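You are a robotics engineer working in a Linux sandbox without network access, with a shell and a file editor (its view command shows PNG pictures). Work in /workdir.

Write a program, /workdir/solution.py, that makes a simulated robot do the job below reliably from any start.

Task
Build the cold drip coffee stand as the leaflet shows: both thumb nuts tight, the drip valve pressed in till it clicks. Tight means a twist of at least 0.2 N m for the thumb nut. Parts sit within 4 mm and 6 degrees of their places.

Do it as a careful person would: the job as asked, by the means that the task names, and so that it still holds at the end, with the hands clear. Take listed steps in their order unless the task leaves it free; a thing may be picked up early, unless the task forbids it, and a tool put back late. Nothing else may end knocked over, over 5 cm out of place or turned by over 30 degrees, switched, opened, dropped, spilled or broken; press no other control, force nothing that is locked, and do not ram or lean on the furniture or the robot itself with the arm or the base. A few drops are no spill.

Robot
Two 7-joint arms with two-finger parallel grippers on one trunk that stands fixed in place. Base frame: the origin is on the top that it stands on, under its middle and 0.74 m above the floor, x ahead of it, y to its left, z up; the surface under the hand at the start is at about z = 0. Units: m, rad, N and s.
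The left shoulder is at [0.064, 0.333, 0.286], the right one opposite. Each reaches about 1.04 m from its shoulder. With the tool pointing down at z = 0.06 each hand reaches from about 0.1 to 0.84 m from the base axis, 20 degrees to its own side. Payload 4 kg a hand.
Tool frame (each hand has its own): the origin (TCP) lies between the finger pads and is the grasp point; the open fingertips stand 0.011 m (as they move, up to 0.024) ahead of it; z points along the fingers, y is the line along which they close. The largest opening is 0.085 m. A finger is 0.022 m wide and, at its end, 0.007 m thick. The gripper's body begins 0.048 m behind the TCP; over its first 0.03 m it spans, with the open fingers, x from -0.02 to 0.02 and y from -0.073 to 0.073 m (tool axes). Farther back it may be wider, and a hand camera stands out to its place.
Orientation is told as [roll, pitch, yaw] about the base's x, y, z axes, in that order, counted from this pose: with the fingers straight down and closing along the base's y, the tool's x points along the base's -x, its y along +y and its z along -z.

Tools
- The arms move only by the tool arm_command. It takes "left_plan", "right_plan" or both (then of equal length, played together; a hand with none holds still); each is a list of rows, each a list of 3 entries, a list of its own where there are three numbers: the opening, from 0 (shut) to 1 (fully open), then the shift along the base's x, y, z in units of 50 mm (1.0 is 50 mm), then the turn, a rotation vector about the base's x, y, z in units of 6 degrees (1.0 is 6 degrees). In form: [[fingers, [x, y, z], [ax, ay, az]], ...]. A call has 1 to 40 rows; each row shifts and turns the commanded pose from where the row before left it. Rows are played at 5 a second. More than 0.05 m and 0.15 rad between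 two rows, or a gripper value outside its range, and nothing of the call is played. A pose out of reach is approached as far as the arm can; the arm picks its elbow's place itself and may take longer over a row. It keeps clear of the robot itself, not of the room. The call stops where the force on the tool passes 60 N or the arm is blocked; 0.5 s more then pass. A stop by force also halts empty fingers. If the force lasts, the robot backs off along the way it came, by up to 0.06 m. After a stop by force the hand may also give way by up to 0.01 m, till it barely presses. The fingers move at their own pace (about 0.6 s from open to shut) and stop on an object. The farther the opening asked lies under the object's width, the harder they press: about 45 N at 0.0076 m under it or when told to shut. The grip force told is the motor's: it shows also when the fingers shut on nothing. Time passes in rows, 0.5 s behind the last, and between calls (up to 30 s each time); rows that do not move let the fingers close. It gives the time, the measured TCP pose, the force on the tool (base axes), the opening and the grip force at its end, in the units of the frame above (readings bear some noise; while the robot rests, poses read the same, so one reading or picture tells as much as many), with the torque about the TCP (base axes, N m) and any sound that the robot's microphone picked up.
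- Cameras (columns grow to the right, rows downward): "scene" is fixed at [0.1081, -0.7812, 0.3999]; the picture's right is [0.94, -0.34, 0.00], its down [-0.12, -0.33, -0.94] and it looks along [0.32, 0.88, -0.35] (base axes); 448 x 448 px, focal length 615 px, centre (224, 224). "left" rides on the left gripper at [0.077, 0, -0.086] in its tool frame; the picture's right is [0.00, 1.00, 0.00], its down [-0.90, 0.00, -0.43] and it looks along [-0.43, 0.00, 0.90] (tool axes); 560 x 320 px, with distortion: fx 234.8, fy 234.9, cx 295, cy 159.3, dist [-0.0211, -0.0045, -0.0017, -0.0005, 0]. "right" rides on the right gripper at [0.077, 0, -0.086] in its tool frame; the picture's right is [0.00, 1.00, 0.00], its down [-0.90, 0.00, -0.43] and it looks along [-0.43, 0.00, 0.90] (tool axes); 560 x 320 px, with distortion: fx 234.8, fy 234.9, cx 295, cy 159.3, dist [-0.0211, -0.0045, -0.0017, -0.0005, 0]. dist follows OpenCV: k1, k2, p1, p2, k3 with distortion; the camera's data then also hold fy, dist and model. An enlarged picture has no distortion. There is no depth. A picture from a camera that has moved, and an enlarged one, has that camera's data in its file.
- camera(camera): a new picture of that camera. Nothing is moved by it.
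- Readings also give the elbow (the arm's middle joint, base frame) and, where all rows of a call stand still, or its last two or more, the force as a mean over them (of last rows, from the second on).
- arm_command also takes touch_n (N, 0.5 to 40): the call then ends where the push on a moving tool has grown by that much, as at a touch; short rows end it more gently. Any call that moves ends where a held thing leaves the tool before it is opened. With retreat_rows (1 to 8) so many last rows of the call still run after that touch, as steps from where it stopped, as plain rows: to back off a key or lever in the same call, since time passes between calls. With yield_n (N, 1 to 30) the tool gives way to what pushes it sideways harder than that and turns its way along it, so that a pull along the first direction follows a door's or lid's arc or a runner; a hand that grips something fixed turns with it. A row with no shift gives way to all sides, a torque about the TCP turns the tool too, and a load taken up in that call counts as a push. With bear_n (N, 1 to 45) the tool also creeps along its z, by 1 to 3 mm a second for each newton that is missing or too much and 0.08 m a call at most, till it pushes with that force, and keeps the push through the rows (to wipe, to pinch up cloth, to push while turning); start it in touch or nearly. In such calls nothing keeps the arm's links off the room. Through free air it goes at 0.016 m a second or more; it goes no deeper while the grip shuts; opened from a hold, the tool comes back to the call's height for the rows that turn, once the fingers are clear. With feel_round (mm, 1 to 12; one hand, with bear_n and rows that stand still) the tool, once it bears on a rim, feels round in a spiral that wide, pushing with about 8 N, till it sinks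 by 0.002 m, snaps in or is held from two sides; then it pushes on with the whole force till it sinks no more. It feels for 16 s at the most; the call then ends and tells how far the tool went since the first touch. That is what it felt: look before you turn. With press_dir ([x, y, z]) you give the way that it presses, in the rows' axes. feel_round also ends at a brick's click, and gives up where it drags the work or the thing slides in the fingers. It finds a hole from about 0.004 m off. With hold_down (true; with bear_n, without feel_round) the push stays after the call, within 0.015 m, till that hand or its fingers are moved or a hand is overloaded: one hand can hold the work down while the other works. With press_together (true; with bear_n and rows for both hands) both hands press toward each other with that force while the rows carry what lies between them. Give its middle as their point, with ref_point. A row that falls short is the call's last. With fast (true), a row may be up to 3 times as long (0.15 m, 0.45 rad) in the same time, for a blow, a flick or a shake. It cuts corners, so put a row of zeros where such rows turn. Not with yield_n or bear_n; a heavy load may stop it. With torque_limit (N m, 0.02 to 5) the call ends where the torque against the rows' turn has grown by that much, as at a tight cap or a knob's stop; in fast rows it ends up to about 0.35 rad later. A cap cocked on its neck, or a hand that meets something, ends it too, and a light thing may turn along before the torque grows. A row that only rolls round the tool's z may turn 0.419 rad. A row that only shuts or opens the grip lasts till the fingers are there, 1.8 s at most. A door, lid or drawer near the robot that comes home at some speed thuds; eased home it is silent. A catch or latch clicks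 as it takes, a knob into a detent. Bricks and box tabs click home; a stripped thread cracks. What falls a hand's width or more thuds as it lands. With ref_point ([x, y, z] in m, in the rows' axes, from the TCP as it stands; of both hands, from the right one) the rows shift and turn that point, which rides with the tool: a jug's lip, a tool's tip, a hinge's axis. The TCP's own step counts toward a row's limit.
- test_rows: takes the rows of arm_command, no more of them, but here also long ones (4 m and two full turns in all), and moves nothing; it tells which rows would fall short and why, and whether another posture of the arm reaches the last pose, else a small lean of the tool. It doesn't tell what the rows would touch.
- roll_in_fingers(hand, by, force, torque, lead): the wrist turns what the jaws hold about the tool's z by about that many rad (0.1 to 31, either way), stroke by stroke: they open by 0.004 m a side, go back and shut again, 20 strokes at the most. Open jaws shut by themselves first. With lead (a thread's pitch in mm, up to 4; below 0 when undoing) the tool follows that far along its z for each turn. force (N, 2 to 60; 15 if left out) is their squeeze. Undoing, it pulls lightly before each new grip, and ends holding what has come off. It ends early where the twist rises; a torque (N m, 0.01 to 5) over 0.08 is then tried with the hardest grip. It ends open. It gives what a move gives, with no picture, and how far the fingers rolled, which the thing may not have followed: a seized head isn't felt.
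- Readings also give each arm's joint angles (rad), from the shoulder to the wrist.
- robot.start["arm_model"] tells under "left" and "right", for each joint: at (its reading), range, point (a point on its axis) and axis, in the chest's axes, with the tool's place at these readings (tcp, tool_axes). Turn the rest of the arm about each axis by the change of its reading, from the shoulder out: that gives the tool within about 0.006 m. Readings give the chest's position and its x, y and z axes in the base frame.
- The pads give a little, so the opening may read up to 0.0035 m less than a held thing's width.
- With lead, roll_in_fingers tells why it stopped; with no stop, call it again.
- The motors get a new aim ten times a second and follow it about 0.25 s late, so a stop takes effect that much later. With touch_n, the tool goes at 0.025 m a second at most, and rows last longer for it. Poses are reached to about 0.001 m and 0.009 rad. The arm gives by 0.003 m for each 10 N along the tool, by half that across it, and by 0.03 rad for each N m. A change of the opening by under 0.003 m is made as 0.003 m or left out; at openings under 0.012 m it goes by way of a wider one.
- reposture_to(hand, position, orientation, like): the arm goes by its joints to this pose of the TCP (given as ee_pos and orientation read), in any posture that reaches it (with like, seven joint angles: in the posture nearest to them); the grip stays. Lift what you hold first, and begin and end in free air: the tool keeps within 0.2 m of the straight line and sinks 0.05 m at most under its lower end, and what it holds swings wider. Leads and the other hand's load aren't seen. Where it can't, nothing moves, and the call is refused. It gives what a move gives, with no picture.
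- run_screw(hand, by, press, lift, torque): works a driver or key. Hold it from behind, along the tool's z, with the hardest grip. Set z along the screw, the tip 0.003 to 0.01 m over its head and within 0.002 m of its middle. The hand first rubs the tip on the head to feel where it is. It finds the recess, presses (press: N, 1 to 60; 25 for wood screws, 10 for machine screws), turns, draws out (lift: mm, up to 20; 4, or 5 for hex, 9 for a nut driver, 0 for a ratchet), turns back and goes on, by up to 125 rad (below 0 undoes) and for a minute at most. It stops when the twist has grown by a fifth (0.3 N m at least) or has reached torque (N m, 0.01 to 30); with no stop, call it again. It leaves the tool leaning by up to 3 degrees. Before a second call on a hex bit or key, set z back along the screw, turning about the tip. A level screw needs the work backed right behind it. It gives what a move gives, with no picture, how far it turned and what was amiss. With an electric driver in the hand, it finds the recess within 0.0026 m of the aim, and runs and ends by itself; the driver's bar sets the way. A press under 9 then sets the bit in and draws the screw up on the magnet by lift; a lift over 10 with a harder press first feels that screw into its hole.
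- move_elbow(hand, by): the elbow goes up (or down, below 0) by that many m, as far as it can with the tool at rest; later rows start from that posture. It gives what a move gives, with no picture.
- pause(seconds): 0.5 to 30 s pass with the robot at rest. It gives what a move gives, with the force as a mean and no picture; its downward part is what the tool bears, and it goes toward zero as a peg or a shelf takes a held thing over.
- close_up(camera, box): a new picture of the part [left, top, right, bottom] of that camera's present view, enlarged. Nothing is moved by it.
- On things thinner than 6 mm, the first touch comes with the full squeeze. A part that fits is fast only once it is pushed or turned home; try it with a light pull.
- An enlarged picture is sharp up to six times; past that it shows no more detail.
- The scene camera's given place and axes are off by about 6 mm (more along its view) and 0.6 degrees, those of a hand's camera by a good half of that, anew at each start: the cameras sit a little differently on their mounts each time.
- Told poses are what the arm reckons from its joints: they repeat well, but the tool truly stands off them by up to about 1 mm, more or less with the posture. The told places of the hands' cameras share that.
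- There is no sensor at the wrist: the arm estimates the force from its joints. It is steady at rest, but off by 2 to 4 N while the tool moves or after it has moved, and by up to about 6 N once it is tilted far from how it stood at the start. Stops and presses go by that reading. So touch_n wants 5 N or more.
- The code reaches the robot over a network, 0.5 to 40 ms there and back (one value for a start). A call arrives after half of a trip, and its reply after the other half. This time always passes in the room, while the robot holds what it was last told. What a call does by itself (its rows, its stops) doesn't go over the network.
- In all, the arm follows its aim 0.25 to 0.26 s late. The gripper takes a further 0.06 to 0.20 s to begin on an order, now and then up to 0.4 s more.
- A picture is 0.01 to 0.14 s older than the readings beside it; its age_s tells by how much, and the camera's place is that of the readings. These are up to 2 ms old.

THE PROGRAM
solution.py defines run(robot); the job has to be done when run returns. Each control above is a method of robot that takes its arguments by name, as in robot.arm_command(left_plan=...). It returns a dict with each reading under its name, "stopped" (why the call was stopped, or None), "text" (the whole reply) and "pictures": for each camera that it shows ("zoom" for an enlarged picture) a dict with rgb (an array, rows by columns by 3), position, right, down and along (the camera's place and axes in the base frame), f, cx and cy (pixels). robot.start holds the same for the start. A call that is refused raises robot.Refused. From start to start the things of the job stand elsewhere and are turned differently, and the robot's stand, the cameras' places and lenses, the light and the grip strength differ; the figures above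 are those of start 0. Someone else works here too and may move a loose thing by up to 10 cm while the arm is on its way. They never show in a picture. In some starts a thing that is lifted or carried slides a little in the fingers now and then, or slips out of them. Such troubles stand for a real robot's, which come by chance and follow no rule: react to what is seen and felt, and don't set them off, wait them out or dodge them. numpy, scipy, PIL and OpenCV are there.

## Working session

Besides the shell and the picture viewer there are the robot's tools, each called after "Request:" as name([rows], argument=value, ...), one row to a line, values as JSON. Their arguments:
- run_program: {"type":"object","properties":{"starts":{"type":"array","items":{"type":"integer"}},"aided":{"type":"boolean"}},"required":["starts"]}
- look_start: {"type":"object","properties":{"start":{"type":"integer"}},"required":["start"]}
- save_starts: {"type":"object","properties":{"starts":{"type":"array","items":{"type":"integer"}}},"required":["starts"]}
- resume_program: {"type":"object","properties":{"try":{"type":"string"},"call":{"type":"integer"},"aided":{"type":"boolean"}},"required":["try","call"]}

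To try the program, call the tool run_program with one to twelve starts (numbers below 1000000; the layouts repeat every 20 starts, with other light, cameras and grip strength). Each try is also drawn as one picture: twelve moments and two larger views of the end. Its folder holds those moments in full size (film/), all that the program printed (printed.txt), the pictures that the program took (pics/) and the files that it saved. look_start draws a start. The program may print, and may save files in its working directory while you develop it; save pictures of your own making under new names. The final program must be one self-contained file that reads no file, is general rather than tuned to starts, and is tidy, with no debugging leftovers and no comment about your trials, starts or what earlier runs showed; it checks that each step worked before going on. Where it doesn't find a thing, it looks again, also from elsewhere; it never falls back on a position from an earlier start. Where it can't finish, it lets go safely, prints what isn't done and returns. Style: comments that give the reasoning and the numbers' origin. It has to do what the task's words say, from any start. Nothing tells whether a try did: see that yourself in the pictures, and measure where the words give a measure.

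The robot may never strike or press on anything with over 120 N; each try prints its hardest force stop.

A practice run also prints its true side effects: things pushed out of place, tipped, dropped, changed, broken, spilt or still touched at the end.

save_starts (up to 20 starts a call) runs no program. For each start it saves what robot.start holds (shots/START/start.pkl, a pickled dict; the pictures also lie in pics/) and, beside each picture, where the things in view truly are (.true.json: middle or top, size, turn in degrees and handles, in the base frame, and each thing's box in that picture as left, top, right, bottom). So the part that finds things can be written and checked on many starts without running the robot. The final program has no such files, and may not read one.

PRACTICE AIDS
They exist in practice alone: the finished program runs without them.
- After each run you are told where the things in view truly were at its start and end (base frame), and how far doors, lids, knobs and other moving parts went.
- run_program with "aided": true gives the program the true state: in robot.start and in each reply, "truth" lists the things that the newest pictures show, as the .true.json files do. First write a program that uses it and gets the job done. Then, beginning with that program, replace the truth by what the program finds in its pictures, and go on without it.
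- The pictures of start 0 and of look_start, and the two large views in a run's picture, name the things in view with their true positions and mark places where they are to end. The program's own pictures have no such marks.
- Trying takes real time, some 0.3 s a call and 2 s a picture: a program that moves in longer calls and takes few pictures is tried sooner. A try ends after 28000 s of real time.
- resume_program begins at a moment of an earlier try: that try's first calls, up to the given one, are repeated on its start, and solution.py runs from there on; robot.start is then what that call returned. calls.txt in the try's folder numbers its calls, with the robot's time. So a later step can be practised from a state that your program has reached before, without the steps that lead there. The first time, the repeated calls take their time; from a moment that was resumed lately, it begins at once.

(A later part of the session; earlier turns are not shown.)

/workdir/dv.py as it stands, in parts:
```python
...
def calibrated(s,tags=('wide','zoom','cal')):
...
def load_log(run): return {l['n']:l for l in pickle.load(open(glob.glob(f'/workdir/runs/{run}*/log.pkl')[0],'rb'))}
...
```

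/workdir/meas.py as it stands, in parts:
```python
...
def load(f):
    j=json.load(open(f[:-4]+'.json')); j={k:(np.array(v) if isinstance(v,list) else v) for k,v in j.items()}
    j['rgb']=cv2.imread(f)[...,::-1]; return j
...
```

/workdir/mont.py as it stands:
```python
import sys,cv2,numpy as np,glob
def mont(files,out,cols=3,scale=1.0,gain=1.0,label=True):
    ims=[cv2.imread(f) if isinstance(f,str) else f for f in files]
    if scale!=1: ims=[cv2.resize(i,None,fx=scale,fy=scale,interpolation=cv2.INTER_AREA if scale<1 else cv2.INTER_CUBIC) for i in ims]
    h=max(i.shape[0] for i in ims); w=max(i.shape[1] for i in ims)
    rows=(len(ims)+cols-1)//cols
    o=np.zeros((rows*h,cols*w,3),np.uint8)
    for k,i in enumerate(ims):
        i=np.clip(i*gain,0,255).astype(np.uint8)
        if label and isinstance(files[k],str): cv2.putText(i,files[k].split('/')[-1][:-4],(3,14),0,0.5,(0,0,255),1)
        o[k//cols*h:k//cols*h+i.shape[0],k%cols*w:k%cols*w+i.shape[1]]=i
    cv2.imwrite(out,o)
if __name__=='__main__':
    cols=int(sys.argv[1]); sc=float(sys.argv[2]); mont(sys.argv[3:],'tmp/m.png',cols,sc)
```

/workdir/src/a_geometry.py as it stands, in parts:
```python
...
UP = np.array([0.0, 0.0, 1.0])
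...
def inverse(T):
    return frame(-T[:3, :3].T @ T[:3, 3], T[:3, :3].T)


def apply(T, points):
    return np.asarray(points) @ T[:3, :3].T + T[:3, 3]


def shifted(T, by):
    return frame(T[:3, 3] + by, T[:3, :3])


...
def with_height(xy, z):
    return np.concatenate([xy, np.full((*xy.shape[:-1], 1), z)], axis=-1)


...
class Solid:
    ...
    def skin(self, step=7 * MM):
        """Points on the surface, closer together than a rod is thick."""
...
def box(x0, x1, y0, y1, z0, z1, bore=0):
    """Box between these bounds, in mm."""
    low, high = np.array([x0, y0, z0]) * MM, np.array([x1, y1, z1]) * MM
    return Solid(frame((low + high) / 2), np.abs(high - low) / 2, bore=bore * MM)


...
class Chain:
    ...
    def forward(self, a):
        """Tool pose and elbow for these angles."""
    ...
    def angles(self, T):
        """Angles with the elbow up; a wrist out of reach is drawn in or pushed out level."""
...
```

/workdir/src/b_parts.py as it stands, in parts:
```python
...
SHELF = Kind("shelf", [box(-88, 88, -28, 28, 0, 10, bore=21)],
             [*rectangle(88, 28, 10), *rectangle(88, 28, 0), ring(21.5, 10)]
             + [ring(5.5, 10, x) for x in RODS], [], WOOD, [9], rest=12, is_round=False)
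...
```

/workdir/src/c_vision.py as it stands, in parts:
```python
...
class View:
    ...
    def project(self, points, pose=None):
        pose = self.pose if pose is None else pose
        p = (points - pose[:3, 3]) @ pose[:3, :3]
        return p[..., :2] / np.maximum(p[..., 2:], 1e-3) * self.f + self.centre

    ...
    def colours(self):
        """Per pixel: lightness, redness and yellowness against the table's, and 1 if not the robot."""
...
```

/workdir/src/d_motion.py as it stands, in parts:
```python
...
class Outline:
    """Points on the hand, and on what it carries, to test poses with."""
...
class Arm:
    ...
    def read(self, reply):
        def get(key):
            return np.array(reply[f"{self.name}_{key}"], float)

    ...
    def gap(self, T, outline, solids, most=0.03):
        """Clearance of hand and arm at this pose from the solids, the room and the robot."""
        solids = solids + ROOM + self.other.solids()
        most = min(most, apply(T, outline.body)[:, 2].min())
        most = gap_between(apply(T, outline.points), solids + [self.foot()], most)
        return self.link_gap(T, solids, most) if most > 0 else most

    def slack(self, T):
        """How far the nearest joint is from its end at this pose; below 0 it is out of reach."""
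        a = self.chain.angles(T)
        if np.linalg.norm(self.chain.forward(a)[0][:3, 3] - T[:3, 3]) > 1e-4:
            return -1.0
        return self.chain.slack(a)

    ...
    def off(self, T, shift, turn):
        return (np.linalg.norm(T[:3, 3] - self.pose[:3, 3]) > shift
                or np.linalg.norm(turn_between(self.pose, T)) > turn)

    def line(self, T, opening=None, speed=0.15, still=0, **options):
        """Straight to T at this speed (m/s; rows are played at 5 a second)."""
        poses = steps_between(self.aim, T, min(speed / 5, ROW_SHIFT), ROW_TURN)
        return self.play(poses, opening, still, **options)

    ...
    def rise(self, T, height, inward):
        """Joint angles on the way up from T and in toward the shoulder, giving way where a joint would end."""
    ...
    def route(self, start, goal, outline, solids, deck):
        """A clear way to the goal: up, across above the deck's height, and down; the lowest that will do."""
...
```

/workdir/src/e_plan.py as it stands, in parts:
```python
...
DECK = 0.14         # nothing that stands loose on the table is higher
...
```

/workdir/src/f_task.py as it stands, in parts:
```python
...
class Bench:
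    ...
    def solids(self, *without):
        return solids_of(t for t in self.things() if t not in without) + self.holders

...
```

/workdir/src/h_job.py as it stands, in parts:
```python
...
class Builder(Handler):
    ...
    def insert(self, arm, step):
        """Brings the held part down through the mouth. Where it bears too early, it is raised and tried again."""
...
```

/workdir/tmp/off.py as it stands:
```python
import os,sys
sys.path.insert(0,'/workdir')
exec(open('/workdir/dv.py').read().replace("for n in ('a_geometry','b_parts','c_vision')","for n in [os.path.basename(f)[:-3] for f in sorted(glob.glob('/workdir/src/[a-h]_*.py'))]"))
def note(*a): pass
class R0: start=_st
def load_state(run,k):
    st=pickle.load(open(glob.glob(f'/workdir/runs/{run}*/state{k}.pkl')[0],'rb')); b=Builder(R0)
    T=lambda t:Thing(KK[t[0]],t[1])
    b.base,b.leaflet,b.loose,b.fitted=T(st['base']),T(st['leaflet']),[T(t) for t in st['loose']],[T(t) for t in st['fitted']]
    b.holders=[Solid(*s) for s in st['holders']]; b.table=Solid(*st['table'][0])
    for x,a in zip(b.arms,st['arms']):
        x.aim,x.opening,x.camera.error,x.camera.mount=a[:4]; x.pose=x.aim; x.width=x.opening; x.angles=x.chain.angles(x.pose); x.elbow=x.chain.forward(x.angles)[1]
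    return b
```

View /workdir/tmp/m.png

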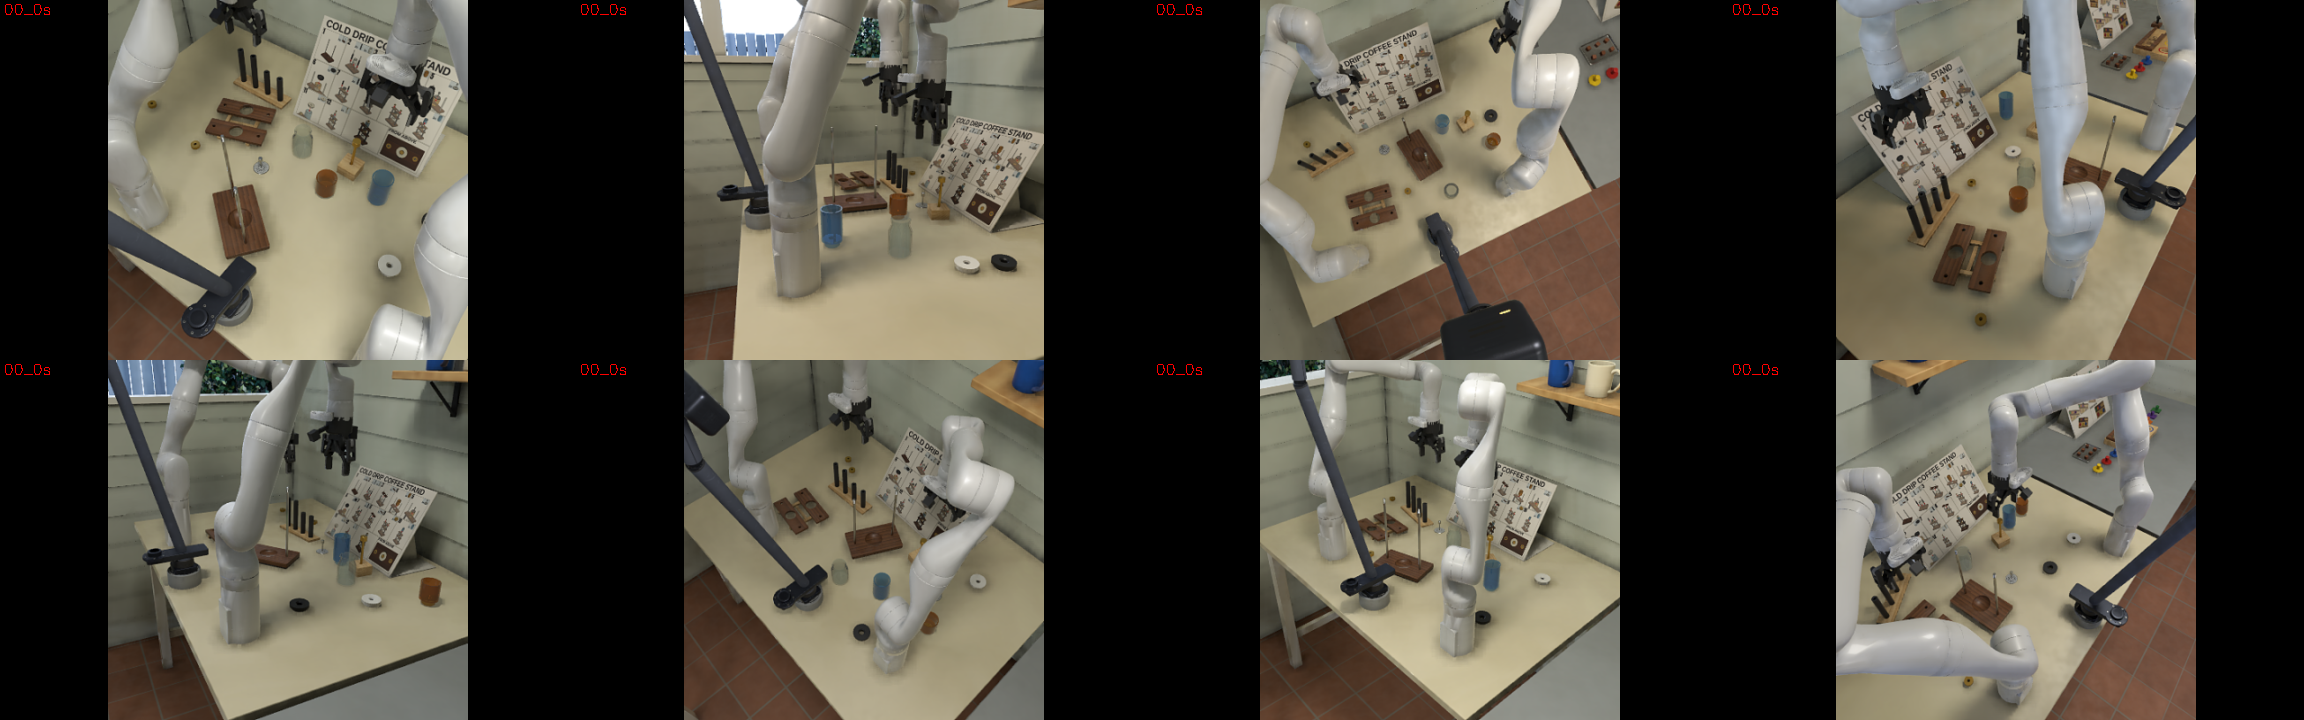

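```bash
cd /workdir; cat runs/030_start45/pics/000_scene.json | head -30 | tr -d '\n ' | cut -c1-400; echo; cat > tmp/a6.py <<'E'
import json,glob,numpy as np
P=np.array([[0.66,y,0.58] for y in np.arange(-0.7,0.2,0.05)])
for d in sorted(glob.glob('/workdir/runs/030*')+glob.glob('/workdir/shots/*')):
    out=[]
    for fn in sorted(glob.glob(d+'/pics/*.json')):
        if 'true' in fn: continue
        j=json.load(open(fn))
        if 'position' not in j: continue
        p=(P-j['position'])@np.array([j['right'],j['down'],j['along']]).T
        f=j.get('f') or j.get('focal'); 
        uv=p[:,:2]/p[:,2:]*f+[j['cx'],j['cy']]
        ok=(p[:,2]>0)&(uv>0).all(1)&(uv<[j.get('width',560),j.get('height',320)]).all(1)
        if ok.sum()>1: out.append((fn.split('/')[-1][:-5],int(ok.sum())))
    if out: print(d,out[:12])
E
python3 tmp/a6.py
```

```text
{"position":[-0.3058,-0.5869,1.2511],"right":[0.7405,-0.672,0.0],"down":[-0.5496,-0.6056,-0.5755],"along":[0.3867,0.4261,-0.8178],"f":514.5,"cx":224.0,"cy":224.0,"age_s":0.024}

/workdir/runs/030_start41 [('000_scene', 9)]
/workdir/runs/030_start44 [('000_scene', 16)]
/workdir/runs/030_start45 [('000_scene', 10)]
/workdir/runs/030_start46 [('000_scene', 16)]
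/workdir/runs/030_start47 [('000_scene', 7)]
/workdir/runs/030_start49 [('000_scene', 14)]
/workdir/shots/10 [('000_scene', 18)]
/workdir/shots/14 [('000_scene', 3)]
/workdir/shots/2 [('000_scene', 5)]
/workdir/shots/4 [('000_scene', 8)]
/workdir/shots/5 [('000_scene', 9)]
/workdir/shots/8 [('000_scene', 6)]
```

```bash
cd /workdir; cat > tmp/a7.py <<'E'
import json,glob,numpy as np,cv2
from mont import mont
fs=[]
for d in ['runs/030_start44','runs/030_start45','runs/030_start46','runs/030_start49','shots/10','shots/2','shots/5','shots/8']:
    fn=d+'/pics/000_scene.json'; j=json.load(open(fn)); im=cv2.imread(fn[:-4]+'png'); im=cv2.resize(im,None,fx=2,fy=2,interpolation=cv2.INTER_CUBIC)
    def pr(P):
        p=(np.array(P)-j['position'])@np.array([j['right'],j['down'],j['along']]).T
        return (p[:,:2]/p[:,2:]*j['f']+[j['cx'],j['cy']])*2
    for x,z,c in ((0.635,0.58,(0,0,255)),(0.6,0.58,(0,255,0)),(0.74,0,(255,0,0)),(0.8,0,(255,0,255))):
        for u in pr([[x,y,z] for y in np.arange(-0.8,0.25,0.02)]): cv2.circle(im,tuple(u.astype(int)),2,c,-1)
    cv2.putText(im,d+str(np.round(j['position'],2)),(5,880),0,0.8,(0,255,255),2)
    fs.append(f'tmp/s{len(fs)}.png'); cv2.imwrite(fs[-1],im)
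mont(fs,'tmp/m.png',4,0.55)
E
PYTHONPATH=. python3 tmp/a7.py
```

```text
Traceback (most recent call last):
  File "/workdir/tmp/a7.py", line 1, in <module>
    import json,glob,numpy as np,cv2
ModuleNotFoundError: No module named 'cv2'
```

View /workdir/tmp/m.png

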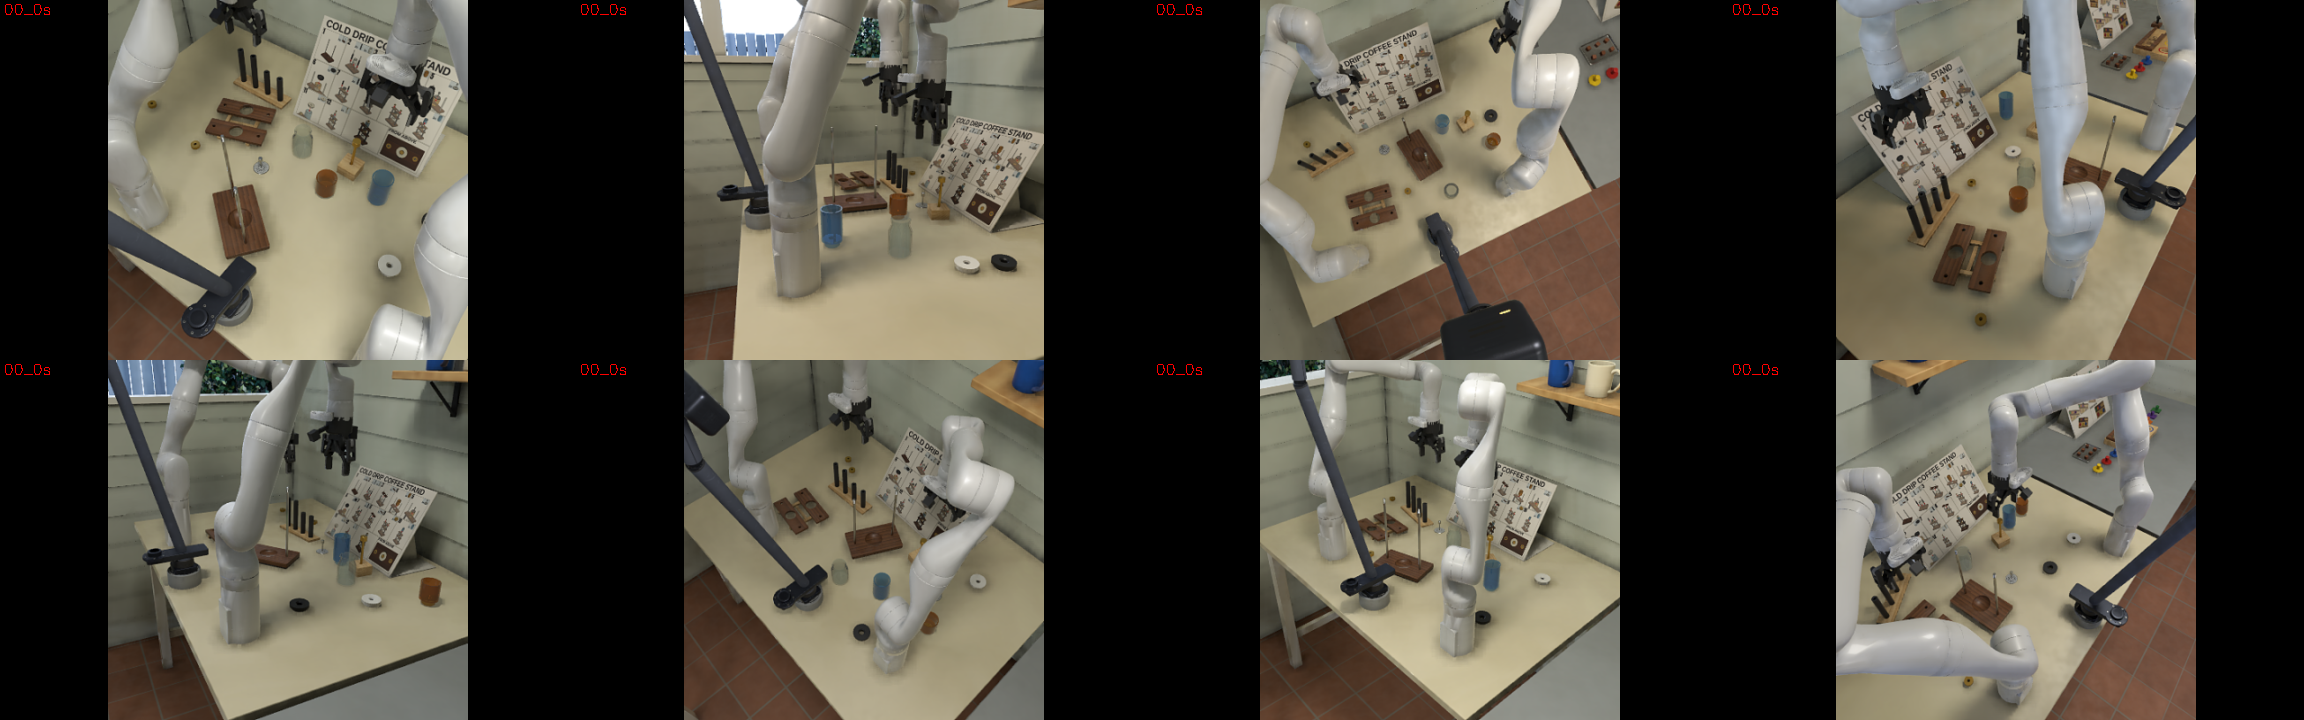

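```bash
cd /workdir; sed -i '1i import sys; sys.path.insert(0,"/workdir")' tmp/a7.py; python3 tmp/a7.py
```

```text
(no output)
```

View /workdir/tmp/m.png

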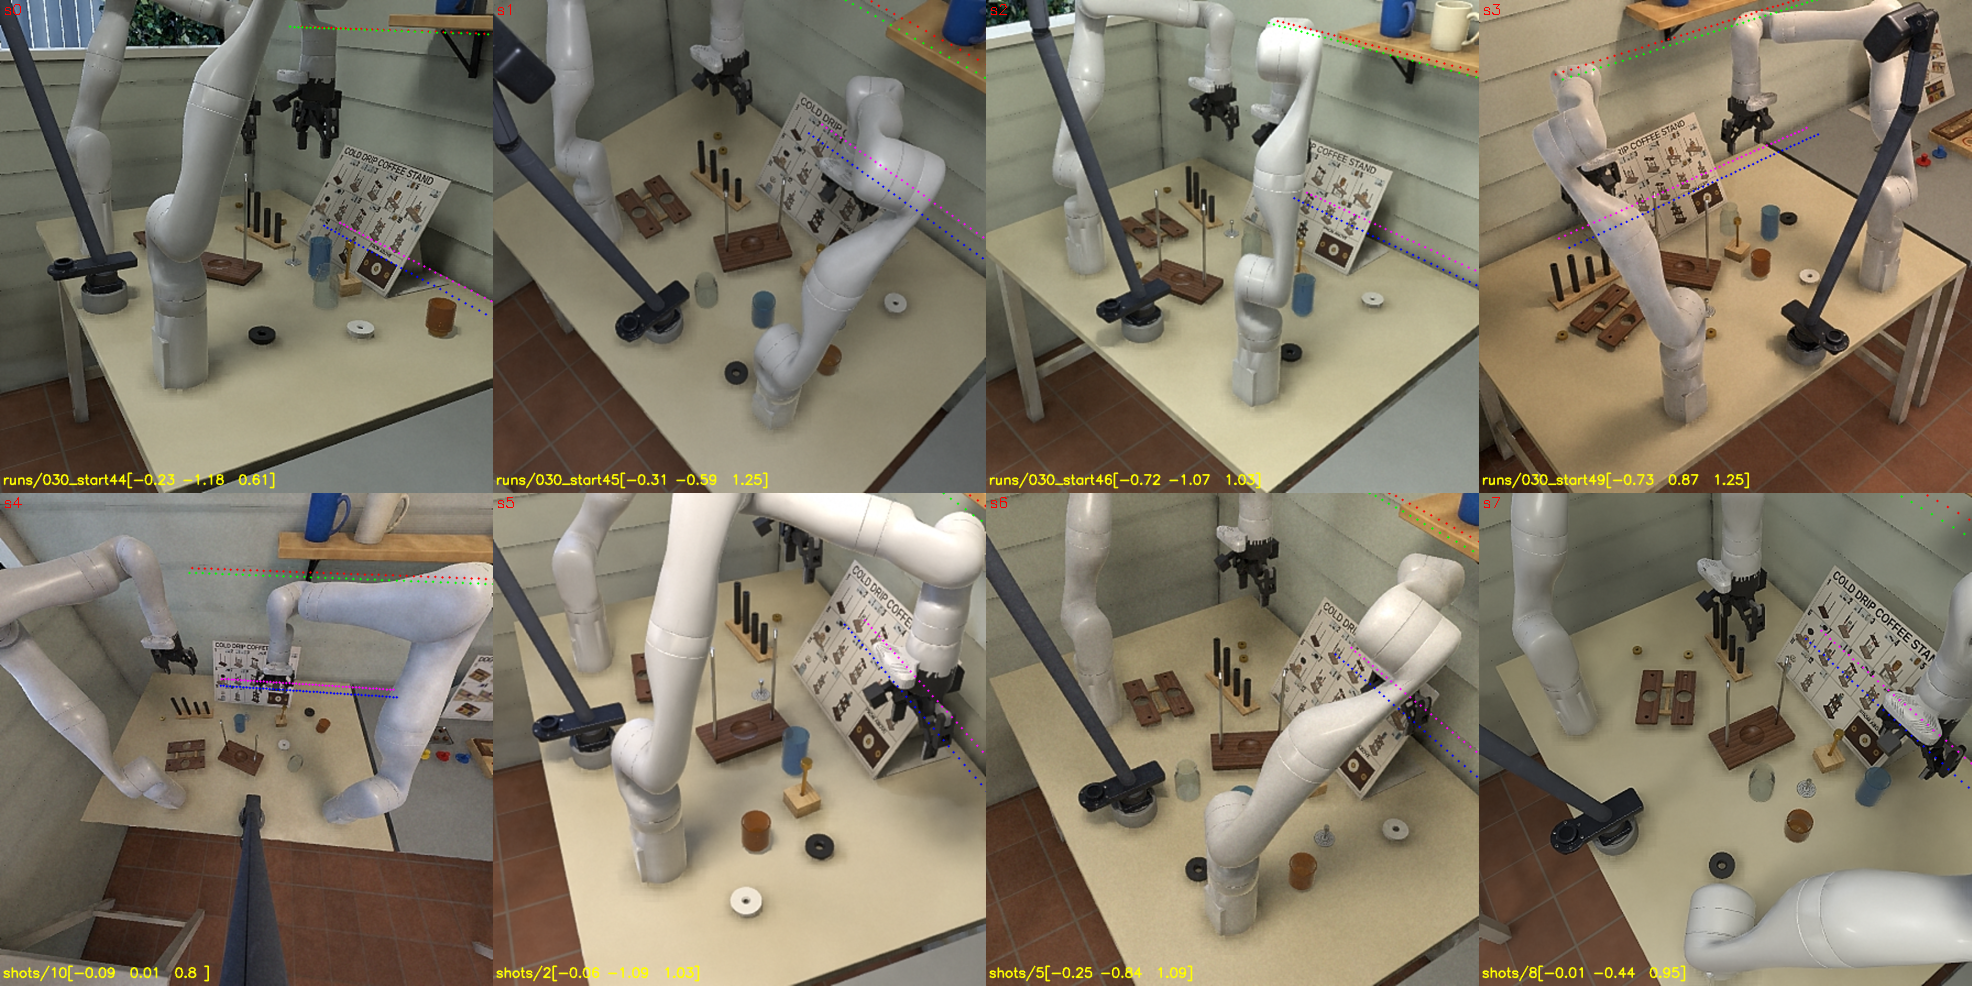

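```bash
cd /workdir; cat > tmp/a8.py <<'E'
exec(open('/workdir/dv.py').read())
ims=[]
G=np.mgrid[0.55:1.0:0.002,-0.8:0.95:0.002].transpose(1,2,0)
for s in range(20,40):
    vs,th=calibrated(s,('wide','zoom'))
    acc=np.zeros((*G.shape[:2],3),np.float32); w=np.zeros(G.shape[:2],np.float32)
    for v in vs:
        uv=v.project(with_height(G,0.0)).astype(np.float32)
        m=cv2.remap(v.colours[1],uv,None,cv2.INTER_LINEAR)
        acc+=cv2.remap(v.rgb,uv,None,cv2.INTER_LINEAR)*m[...,None]; w+=m
    im=np.clip(acc/(w[...,None]+1e-3),0,255).astype(np.uint8)[::-1,::-1,::-1].copy()
    for x in (0.7,0.75,0.8,0.85,0.9):
        r=int((1.0-x)/0.002); cv2.line(im,(0,r),(30,r),(0,0,255)); cv2.line(im,(640,r),(670,r),(0,0,255)); cv2.putText(im,str(x),(32,r+4),0,0.4,(0,0,255))
    cv2.imwrite(f'tmp/w{s}.png',im); ims.append(f'tmp/w{s}.png')
mont(ims,'tmp/m.png',3,0.7)
E
time python3 tmp/a8.py
```

```text
real	0m10.953s
user	0m11.043s
sys	0m0.471s
```

View /workdir/tmp/m.png

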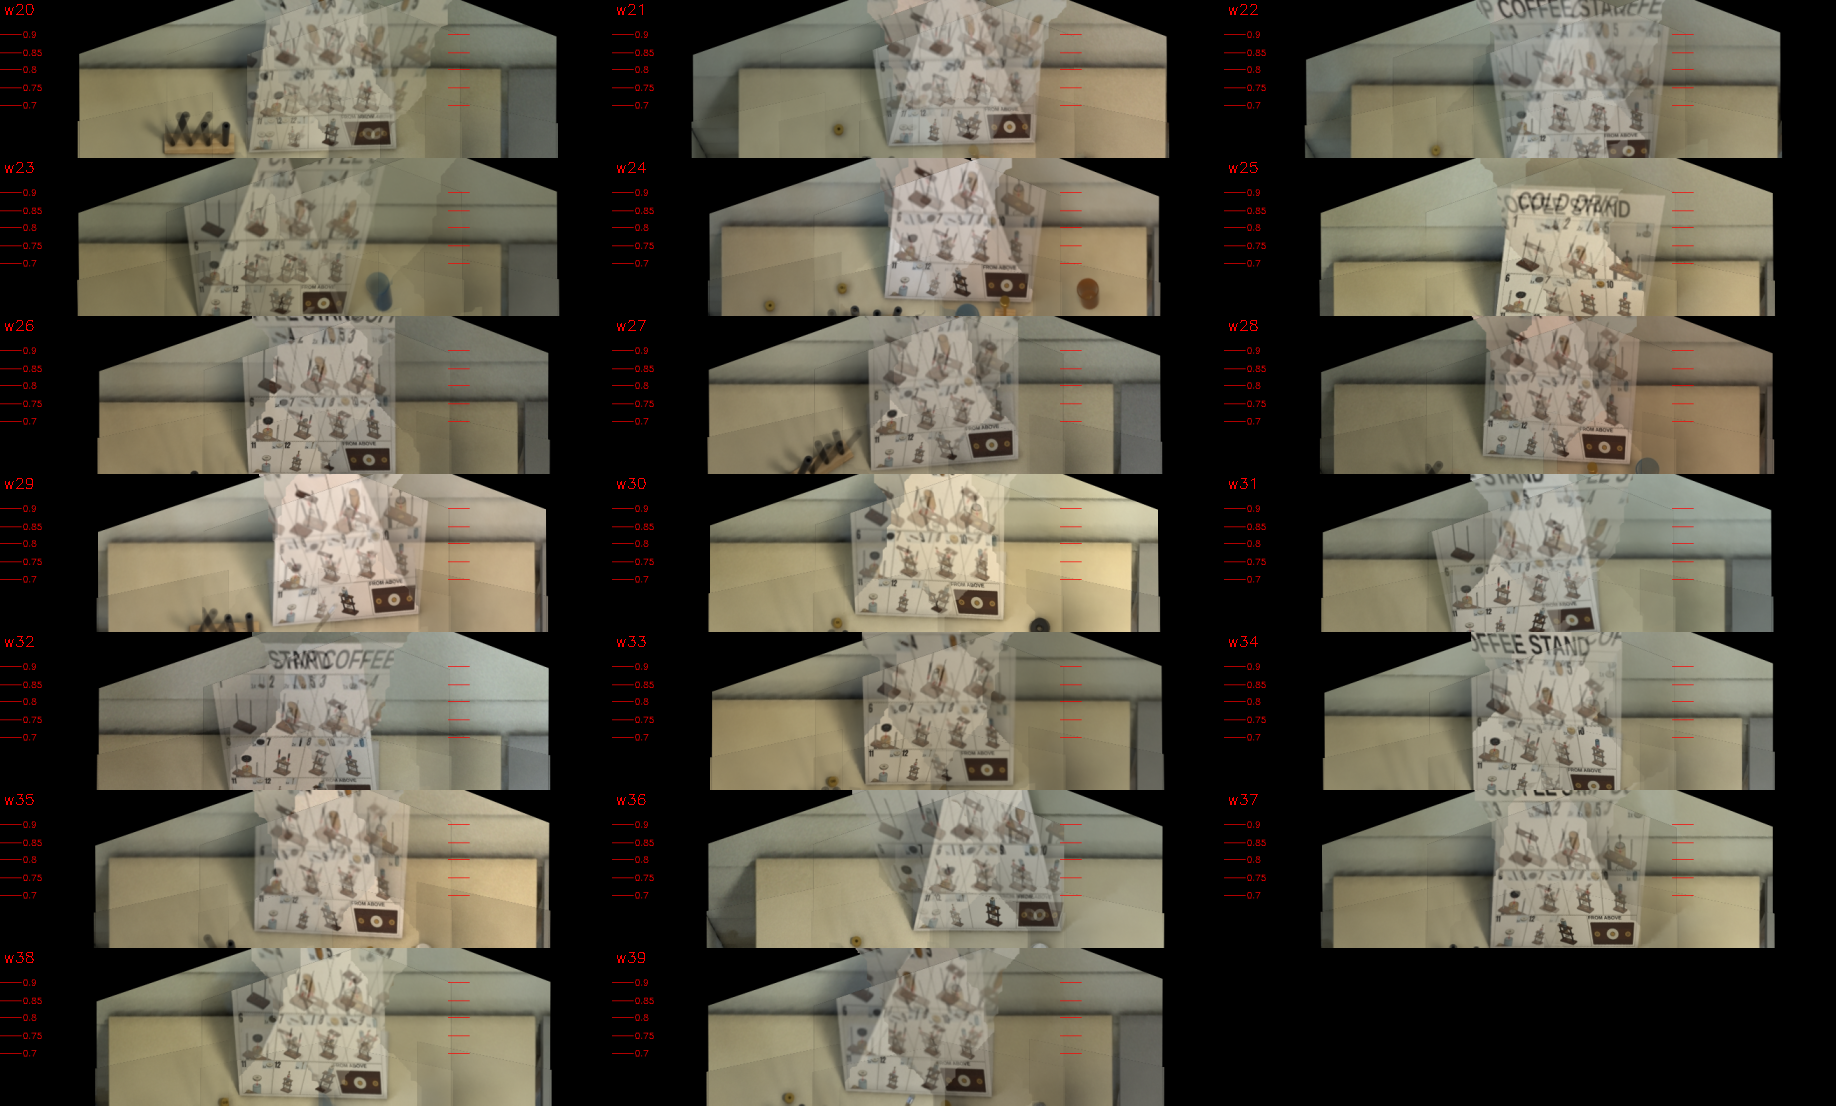

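```bash
cd /workdir; cat > tmp/a7.py <<'E'
import sys; sys.path.insert(0,"/workdir")
import json,glob,numpy as np,cv2
from mont import mont
EDGE=dict(zip(range(20),[805,805,755,755,805,705,755,805,805,805,805,755,705,805,755,805,805,755,805,805]))
fs=[]
for d in ['runs/030_start41','runs/030_start44','runs/030_start45','runs/030_start46','runs/030_start49','runs/030_start47','shots/10','shots/2','shots/5','shots/16','shots/12','shots/14']:
    lay=int(d.split('t')[-1].split('/')[-1])%20; e=EDGE[lay]/1e3
    fn=d+'/pics/000_scene.json'; j=json.load(open(fn)); im=cv2.imread(fn[:-4]+'png'); im=cv2.resize(im,None,fx=2,fy=2,interpolation=cv2.INTER_CUBIC)
    def pr(P):
        p=(np.array(P)-j['position'])@np.array([j['right'],j['down'],j['along']]).T
        return (p[:,:2]/p[:,2:]*j['f']+[j['cx'],j['cy']])*2
    for x,z,c in ((e-0.135,0.585,(0,0,255)),(e-0.135,0.61,(0,255,0)),(e,0,(255,0,0))):
        for y in np.arange(-0.8,0.25,0.02): cv2.circle(im,tuple(pr([[x,y,z]])[0].astype(int)),5 if abs(y)<1e-3 else 2,c,-1)
    for y,c in ((0.7,(0,0,255)),(0.8,(0,255,0)),(0.9,(255,0,0)),(1.0,(255,0,255))):
        for u in pr([[e+0.03,y,z] for z in np.arange(0,0.7,0.03)]): cv2.circle(im,tuple(u.astype(int)),2,c,-1)
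    cv2.putText(im,d,(5,880),0,0.8,(0,255,255),2)
    fs.append(f'tmp/s{len(fs)}.png'); cv2.imwrite(fs[-1],im[:600])
mont(fs,'tmp/m.png',4,0.55)
E
python3 tmp/a7.py
```

```text
(no output)
```

View /workdir/tmp/m.png

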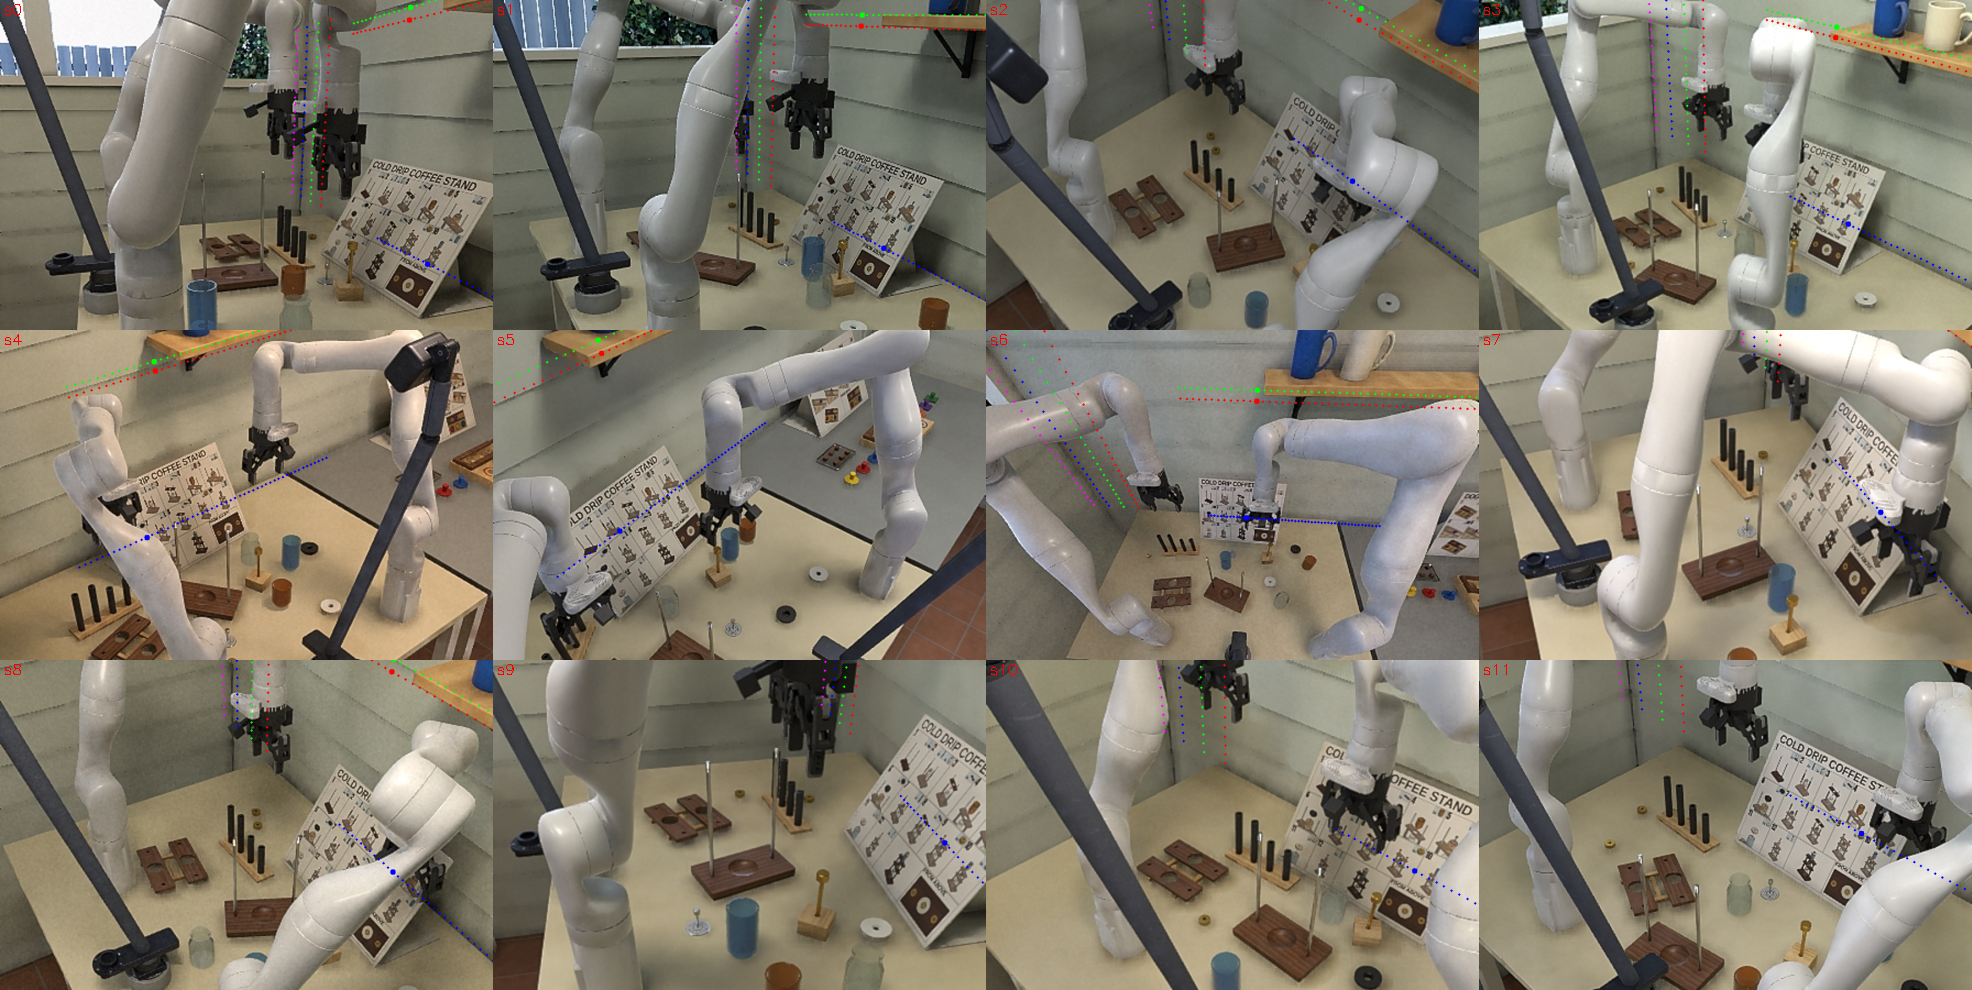

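```bash
cd /workdir; for s in 44 46 47 40; do echo == $s; grep -v "detect" runs/030_start$s/notes.txt | grep -A22 "During handling" | grep "File\|Trouble" | cut -c1-100| tail -7; done; grep -B12 "trouble the right arm finds" runs/030_start44/notes.txt | cut -c1-160; grep -B12 -m1 "Traceback" runs/030_start47/notes.txt | cut -c1-160 | tail -4; python3 - <<'E'
import pickle,glob,numpy as np
for h in ('left','right'):
    P=np.array([pickle.load(open(f,'rb'))[h+'_ee_pos'] for f in glob.glob('/workdir/shots/*/start.pkl')]); print(h,len(P),P.min(0),P.max(0))
E
```

```text
== 44
== 46
  File "solution.py", line 1918, in run
  File "solution.py", line 1823, in do
  File "solution.py", line 1819, in place
  File "solution.py", line 1311, in review
  File "solution.py", line 1231, in sweeps
  File "solution.py", line 1214, in views_from
  File "solution.py", line 1210, in park
== 47
  File "solution.py", line 1918, in run
  File "solution.py", line 1823, in do
  File "solution.py", line 1819, in place
  File "solution.py", line 1311, in review
  File "solution.py", line 1231, in sweeps
  File "solution.py", line 1214, in views_from
  File "solution.py", line 1210, in park
== 40
  File "solution.py", line 1819, in place
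  File "solution.py", line 1311, in review
  File "solution.py", line 1231, in sweeps
  File "solution.py", line 1219, in views_from
  File "solution.py", line 1206, in travel
    raise Trouble(f"the {arm.name} arm finds no way")
<run_path>.Trouble: the right arm finds no way
  posture right [-0.46  0.27 -0.42  1.26  0.11  1.63  0.7 ] [0.27 0.82] [19.16 18.7  -0.91]
   TEXT move_elbow right hand out of reach, approached as far as the arm can: row 1
     now [-0.46  0.27 -0.42  1.26  0.11  1.63  0.7 ] [19.16 18.7  -0.91] [-0.4  0.  -0.5]
  posture right [-0.46  0.27 -0.42  1.26  0.11  1.63  0.7 ] [0.27 0.82] [19.16 18.7  -0.91]
   TEXT move_elbow right hand out of reach, approached as far as the arm can: row 1
     now [-0.46  0.27 -0.42  1.26  0.11  1.63  0.7 ] [19.16 18.7  -0.91] [-0.4  0.  -0.5]
  posture right [-0.46  0.27 -0.42  1.26  0.11  1.63  0.7 ] [0.27 0.82] [19.16 18.7  -0.91]
   TEXT move_elbow right hand out of reach, approached as far as the arm can: row 1
     now [-0.46  0.27 -0.42  1.26  0.11  1.63  0.7 ] [19.16 18.7  -0.91] [-0.4  0.  -0.5]
  posture right [-0.46  0.27 -0.42  1.26  0.11  1.63  0.7 ] [0.27 0.82] [19.16 18.7  -0.91]
   TEXT move_elbow right hand out of reach, approached as far as the arm can: row 1
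     now [-0.46  0.27 -0.42  1.26  0.11  1.63  0.7 ] [19.16 18.7  -0.91] [-0.4  0.  -0.5]
[184] trouble the right arm finds no way
   TEXT arm_command stopped in row 22 (right hand): the held thing left the tool; the commanded pose is now the measured one
  short [-102.93   61.8   111.79] stopped in row 22 (right hand): the held thing left the tool; the commanded pose is now the measured one
[483] trouble the drip valve has slipped from the fingers
Traceback (most recent call last):
left 20 [0.3626 0.0052 0.2513] [0.5511 0.4601 0.3594]
right 20 [ 0.3651 -0.4566  0.2523] [0.4867 0.0119 0.3556]
```

```bash
cd /workdir; cat > tmp/a9.py <<'E'
exec(open('/workdir/tmp/off.py').read())
np.set_printoptions(precision=2,suppress=True)
b=load_state('030_start46',9); L=load_log('030_start46'); l=L[95]
arm=b.arms[1]; o=arm.other; o.pose=o.home; o.elbow=o.chain.forward(o.chain.angles(o.home))[1]
arm.pose=arm.aim=l['tool']; arm.angles=arm.chain.angles(arm.pose); arm.width=0.056
part=min((t for t in b.loose if t.kind is SHELF),key=lambda t:np.linalg.norm(t.pose[:2,3]-l['tool'][:2,3])); part.pose=l['moved']@l['things'][0][1]
out=Outline(0.056,apply(inverse(arm.pose),part.skin())); sol=b.solids(part)
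print(arm.pose[:3,3],arm.angles,b.base.pose[:3,3],arm.gap(arm.pose,out,sol))
aloft=sol+[box(0,800,-800,800,-100,120)]
for h in (0,0.22,0.28,0.34,0.4,0.46,0.52):
  for inw in (0,0.12):
    way=arm.rise(arm.pose,max(h,arm.pose[2,3]),inw); g=min(arm.gap(arm.chain.forward(a)[0],out,sol) for a in way)
    res=[]
    for h2,in2 in ((0.4,0),(0.4,0.12),(0.46,0),(0.46,0.12)):
        back=arm.rise(arm.home,h2,in2); ac=np.linspace(way[-1],back[-1],40)
        gs=[arm.gap(arm.chain.forward(a)[0],out,aloft) for a in ac]; res.append((round(min(gs)*1e3),int(np.argmin(gs))))
    print(h,inw,round(g*1e3),arm.chain.forward(way[-1])[0][:3,3],res)
E
python3 tmp/a9.py; cat runs/030_start4[0-9]/notes.txt runs/030_start5*/notes.txt | grep "^  lower \(9\|10\|11\)\.[0-9]* False" | sed 's/.*False \[//; s/\].*//' | python3 -c "
import sys,numpy as np
a=np.array([[float(x) for x in l.split()] for l in sys.stdin]); r=np.hypot(a[:,0],a[:,1]); print(len(r),np.percentile(r,[50,75,90,97,100]))"
```

```text
[0.25 0.36 0.16] [ 1.28  1.    0.    0.72  0.04  1.25 -0.23] [0.19 0.08 0.  ] 0.028917381349827374
0 0 29 [0.25 0.36 0.16] [(-28, 20), (19, 18), (-32, 19), (0, 23)]
0 0.12 -5 [0.22 0.25 0.16] [(-5, 0), (-5, 0), (-5, 0), (-5, 0)]
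0.22 0 23 [0.25 0.36 0.22] [(-27, 20), (12, 23), (-21, 27), (-6, 20)]
0.22 0.12 12 [0.22 0.25 0.22] [(12, 0), (12, 0), (0, 26), (12, 0)]
0.28 0 20 [0.24 0.32 0.23] [(-33, 19), (11, 23), (-21, 27), (-3, 20)]
0.28 0.12 17 [0.22 0.25 0.28] [(17, 0), (17, 0), (-3, 23), (17, 0)]
0.34 0 20 [0.23 0.29 0.28] [(-20, 20), (14, 20), (-25, 25), (11, 17)]
0.34 0.12 29 [0.22 0.25 0.34] [(4, 23), (30, 0), (0, 23), (30, 0)]
0.4 0 20 [0.22 0.26 0.34] [(-7, 26), (30, 0), (-23, 22), (21, 20)]
0.4 0.12 29 [0.22 0.25 0.4 ] [(1, 23), (30, 0), (-1, 22), (30, 0)]
0.46 0 20 [0.21 0.23 0.4 ] [(-8, 23), (30, 0), (-4, 23), (30, 0)]
0.46 0.12 28 [0.22 0.23 0.43] [(-5, 23), (30, 0), (-10, 23), (30, 0)]
0.52 0 20 [0.21 0.21 0.47] [(0, 19), (30, 0), (-3, 22), (30, 0)]
0.52 0.12 28 [0.21 0.21 0.47] [(0, 19), (30, 0), (-3, 22), (30, 0)]
93 [0.44407207 0.67067131 0.89053135 1.24315271 1.51855194]
```

```bash
cd /workdir; cat >> tmp/a9.py <<'E'
print('route',arm.route(arm.aim,arm.home,out,sol,DECK) is not None, arm.gap(arm.home,out,sol))
for h2,in2 in ((0.4,0),(0.4,0.12),(0.46,0),(0.46,0.12)):
    way=arm.rise(arm.home,h2,in2); print(h2,in2,[round(arm.gap(arm.chain.forward(a)[0],out,sol)*1e3) for a in way])
print(arm.slack(arm.pose),arm.slack(shifted(arm.pose,-UP*0.002)))
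E
python3 tmp/a9.py | tail -6; grep -A12 "STEP shelf" runs/030_start46/notes.txt | tail -14 | cut -c1-150
```

```text
route True 0.029999999999999992
0.4 0 [30]
0.4 0.12 [30, 30, 30, 30, 30, 30, 30]
0.46 0 [30, 30, 30, 30]
0.46 0.12 [30, 30, 30, 30, 30, 30, 30, 30]
0.3714970579487129 0.3756250358400933
--
[337] STEP shelf True right -10.00 1.00
  posture left [ 0.01  0.4   1.2   1.28 -0.38  1.7  -0.44] [ 0.27 -0.82] [ 89.28 -65.46 -20.66]
   TEXT move_elbow left hand out of reach, approached as far as the arm can: row 1
     now [ 0.2   0.31  0.82  1.27 -0.23  1.65 -0.59] [ 47.18 -41.56  -6.96] [-0.1  0.   0.1]
  posture right [ 1.15  1.03  0.42  0.71 -0.35  1.27 -0.07] [ 1.   -0.23] [ 50.11 -12.13 -10.16]
   TEXT move_elbow right hand out of reach, approached as far as the arm can: row 1
     now [ 1.18  1.02  0.34  0.71 -0.27  1.26 -0.1 ] [ 42.01 -11.13  -6.26] [ 0.05  0.18 -0.04]
  #93 locate shelf: sup 0.79 n 208 shift [0.28 0.06 0.  ] turn [ 0.    0.   -0.13]
  lower 129.17 False [   0.32   -0.04 -130.74] [2.5 0.4 0.2]
  #94 locate shelf: sup 0.78 n 156 shift [ 0.46 -0.02  0.  ] turn [ 0.    0.   -0.01]
  grip 56.00 [2.3 0.2 0.5]
  #95 held shelf: sup 0.80 n 140 shift [-0.27 -0.19 -0.71] turn [-0.   -0.26  0.  ]
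[349] trouble the right arm finds no way
```

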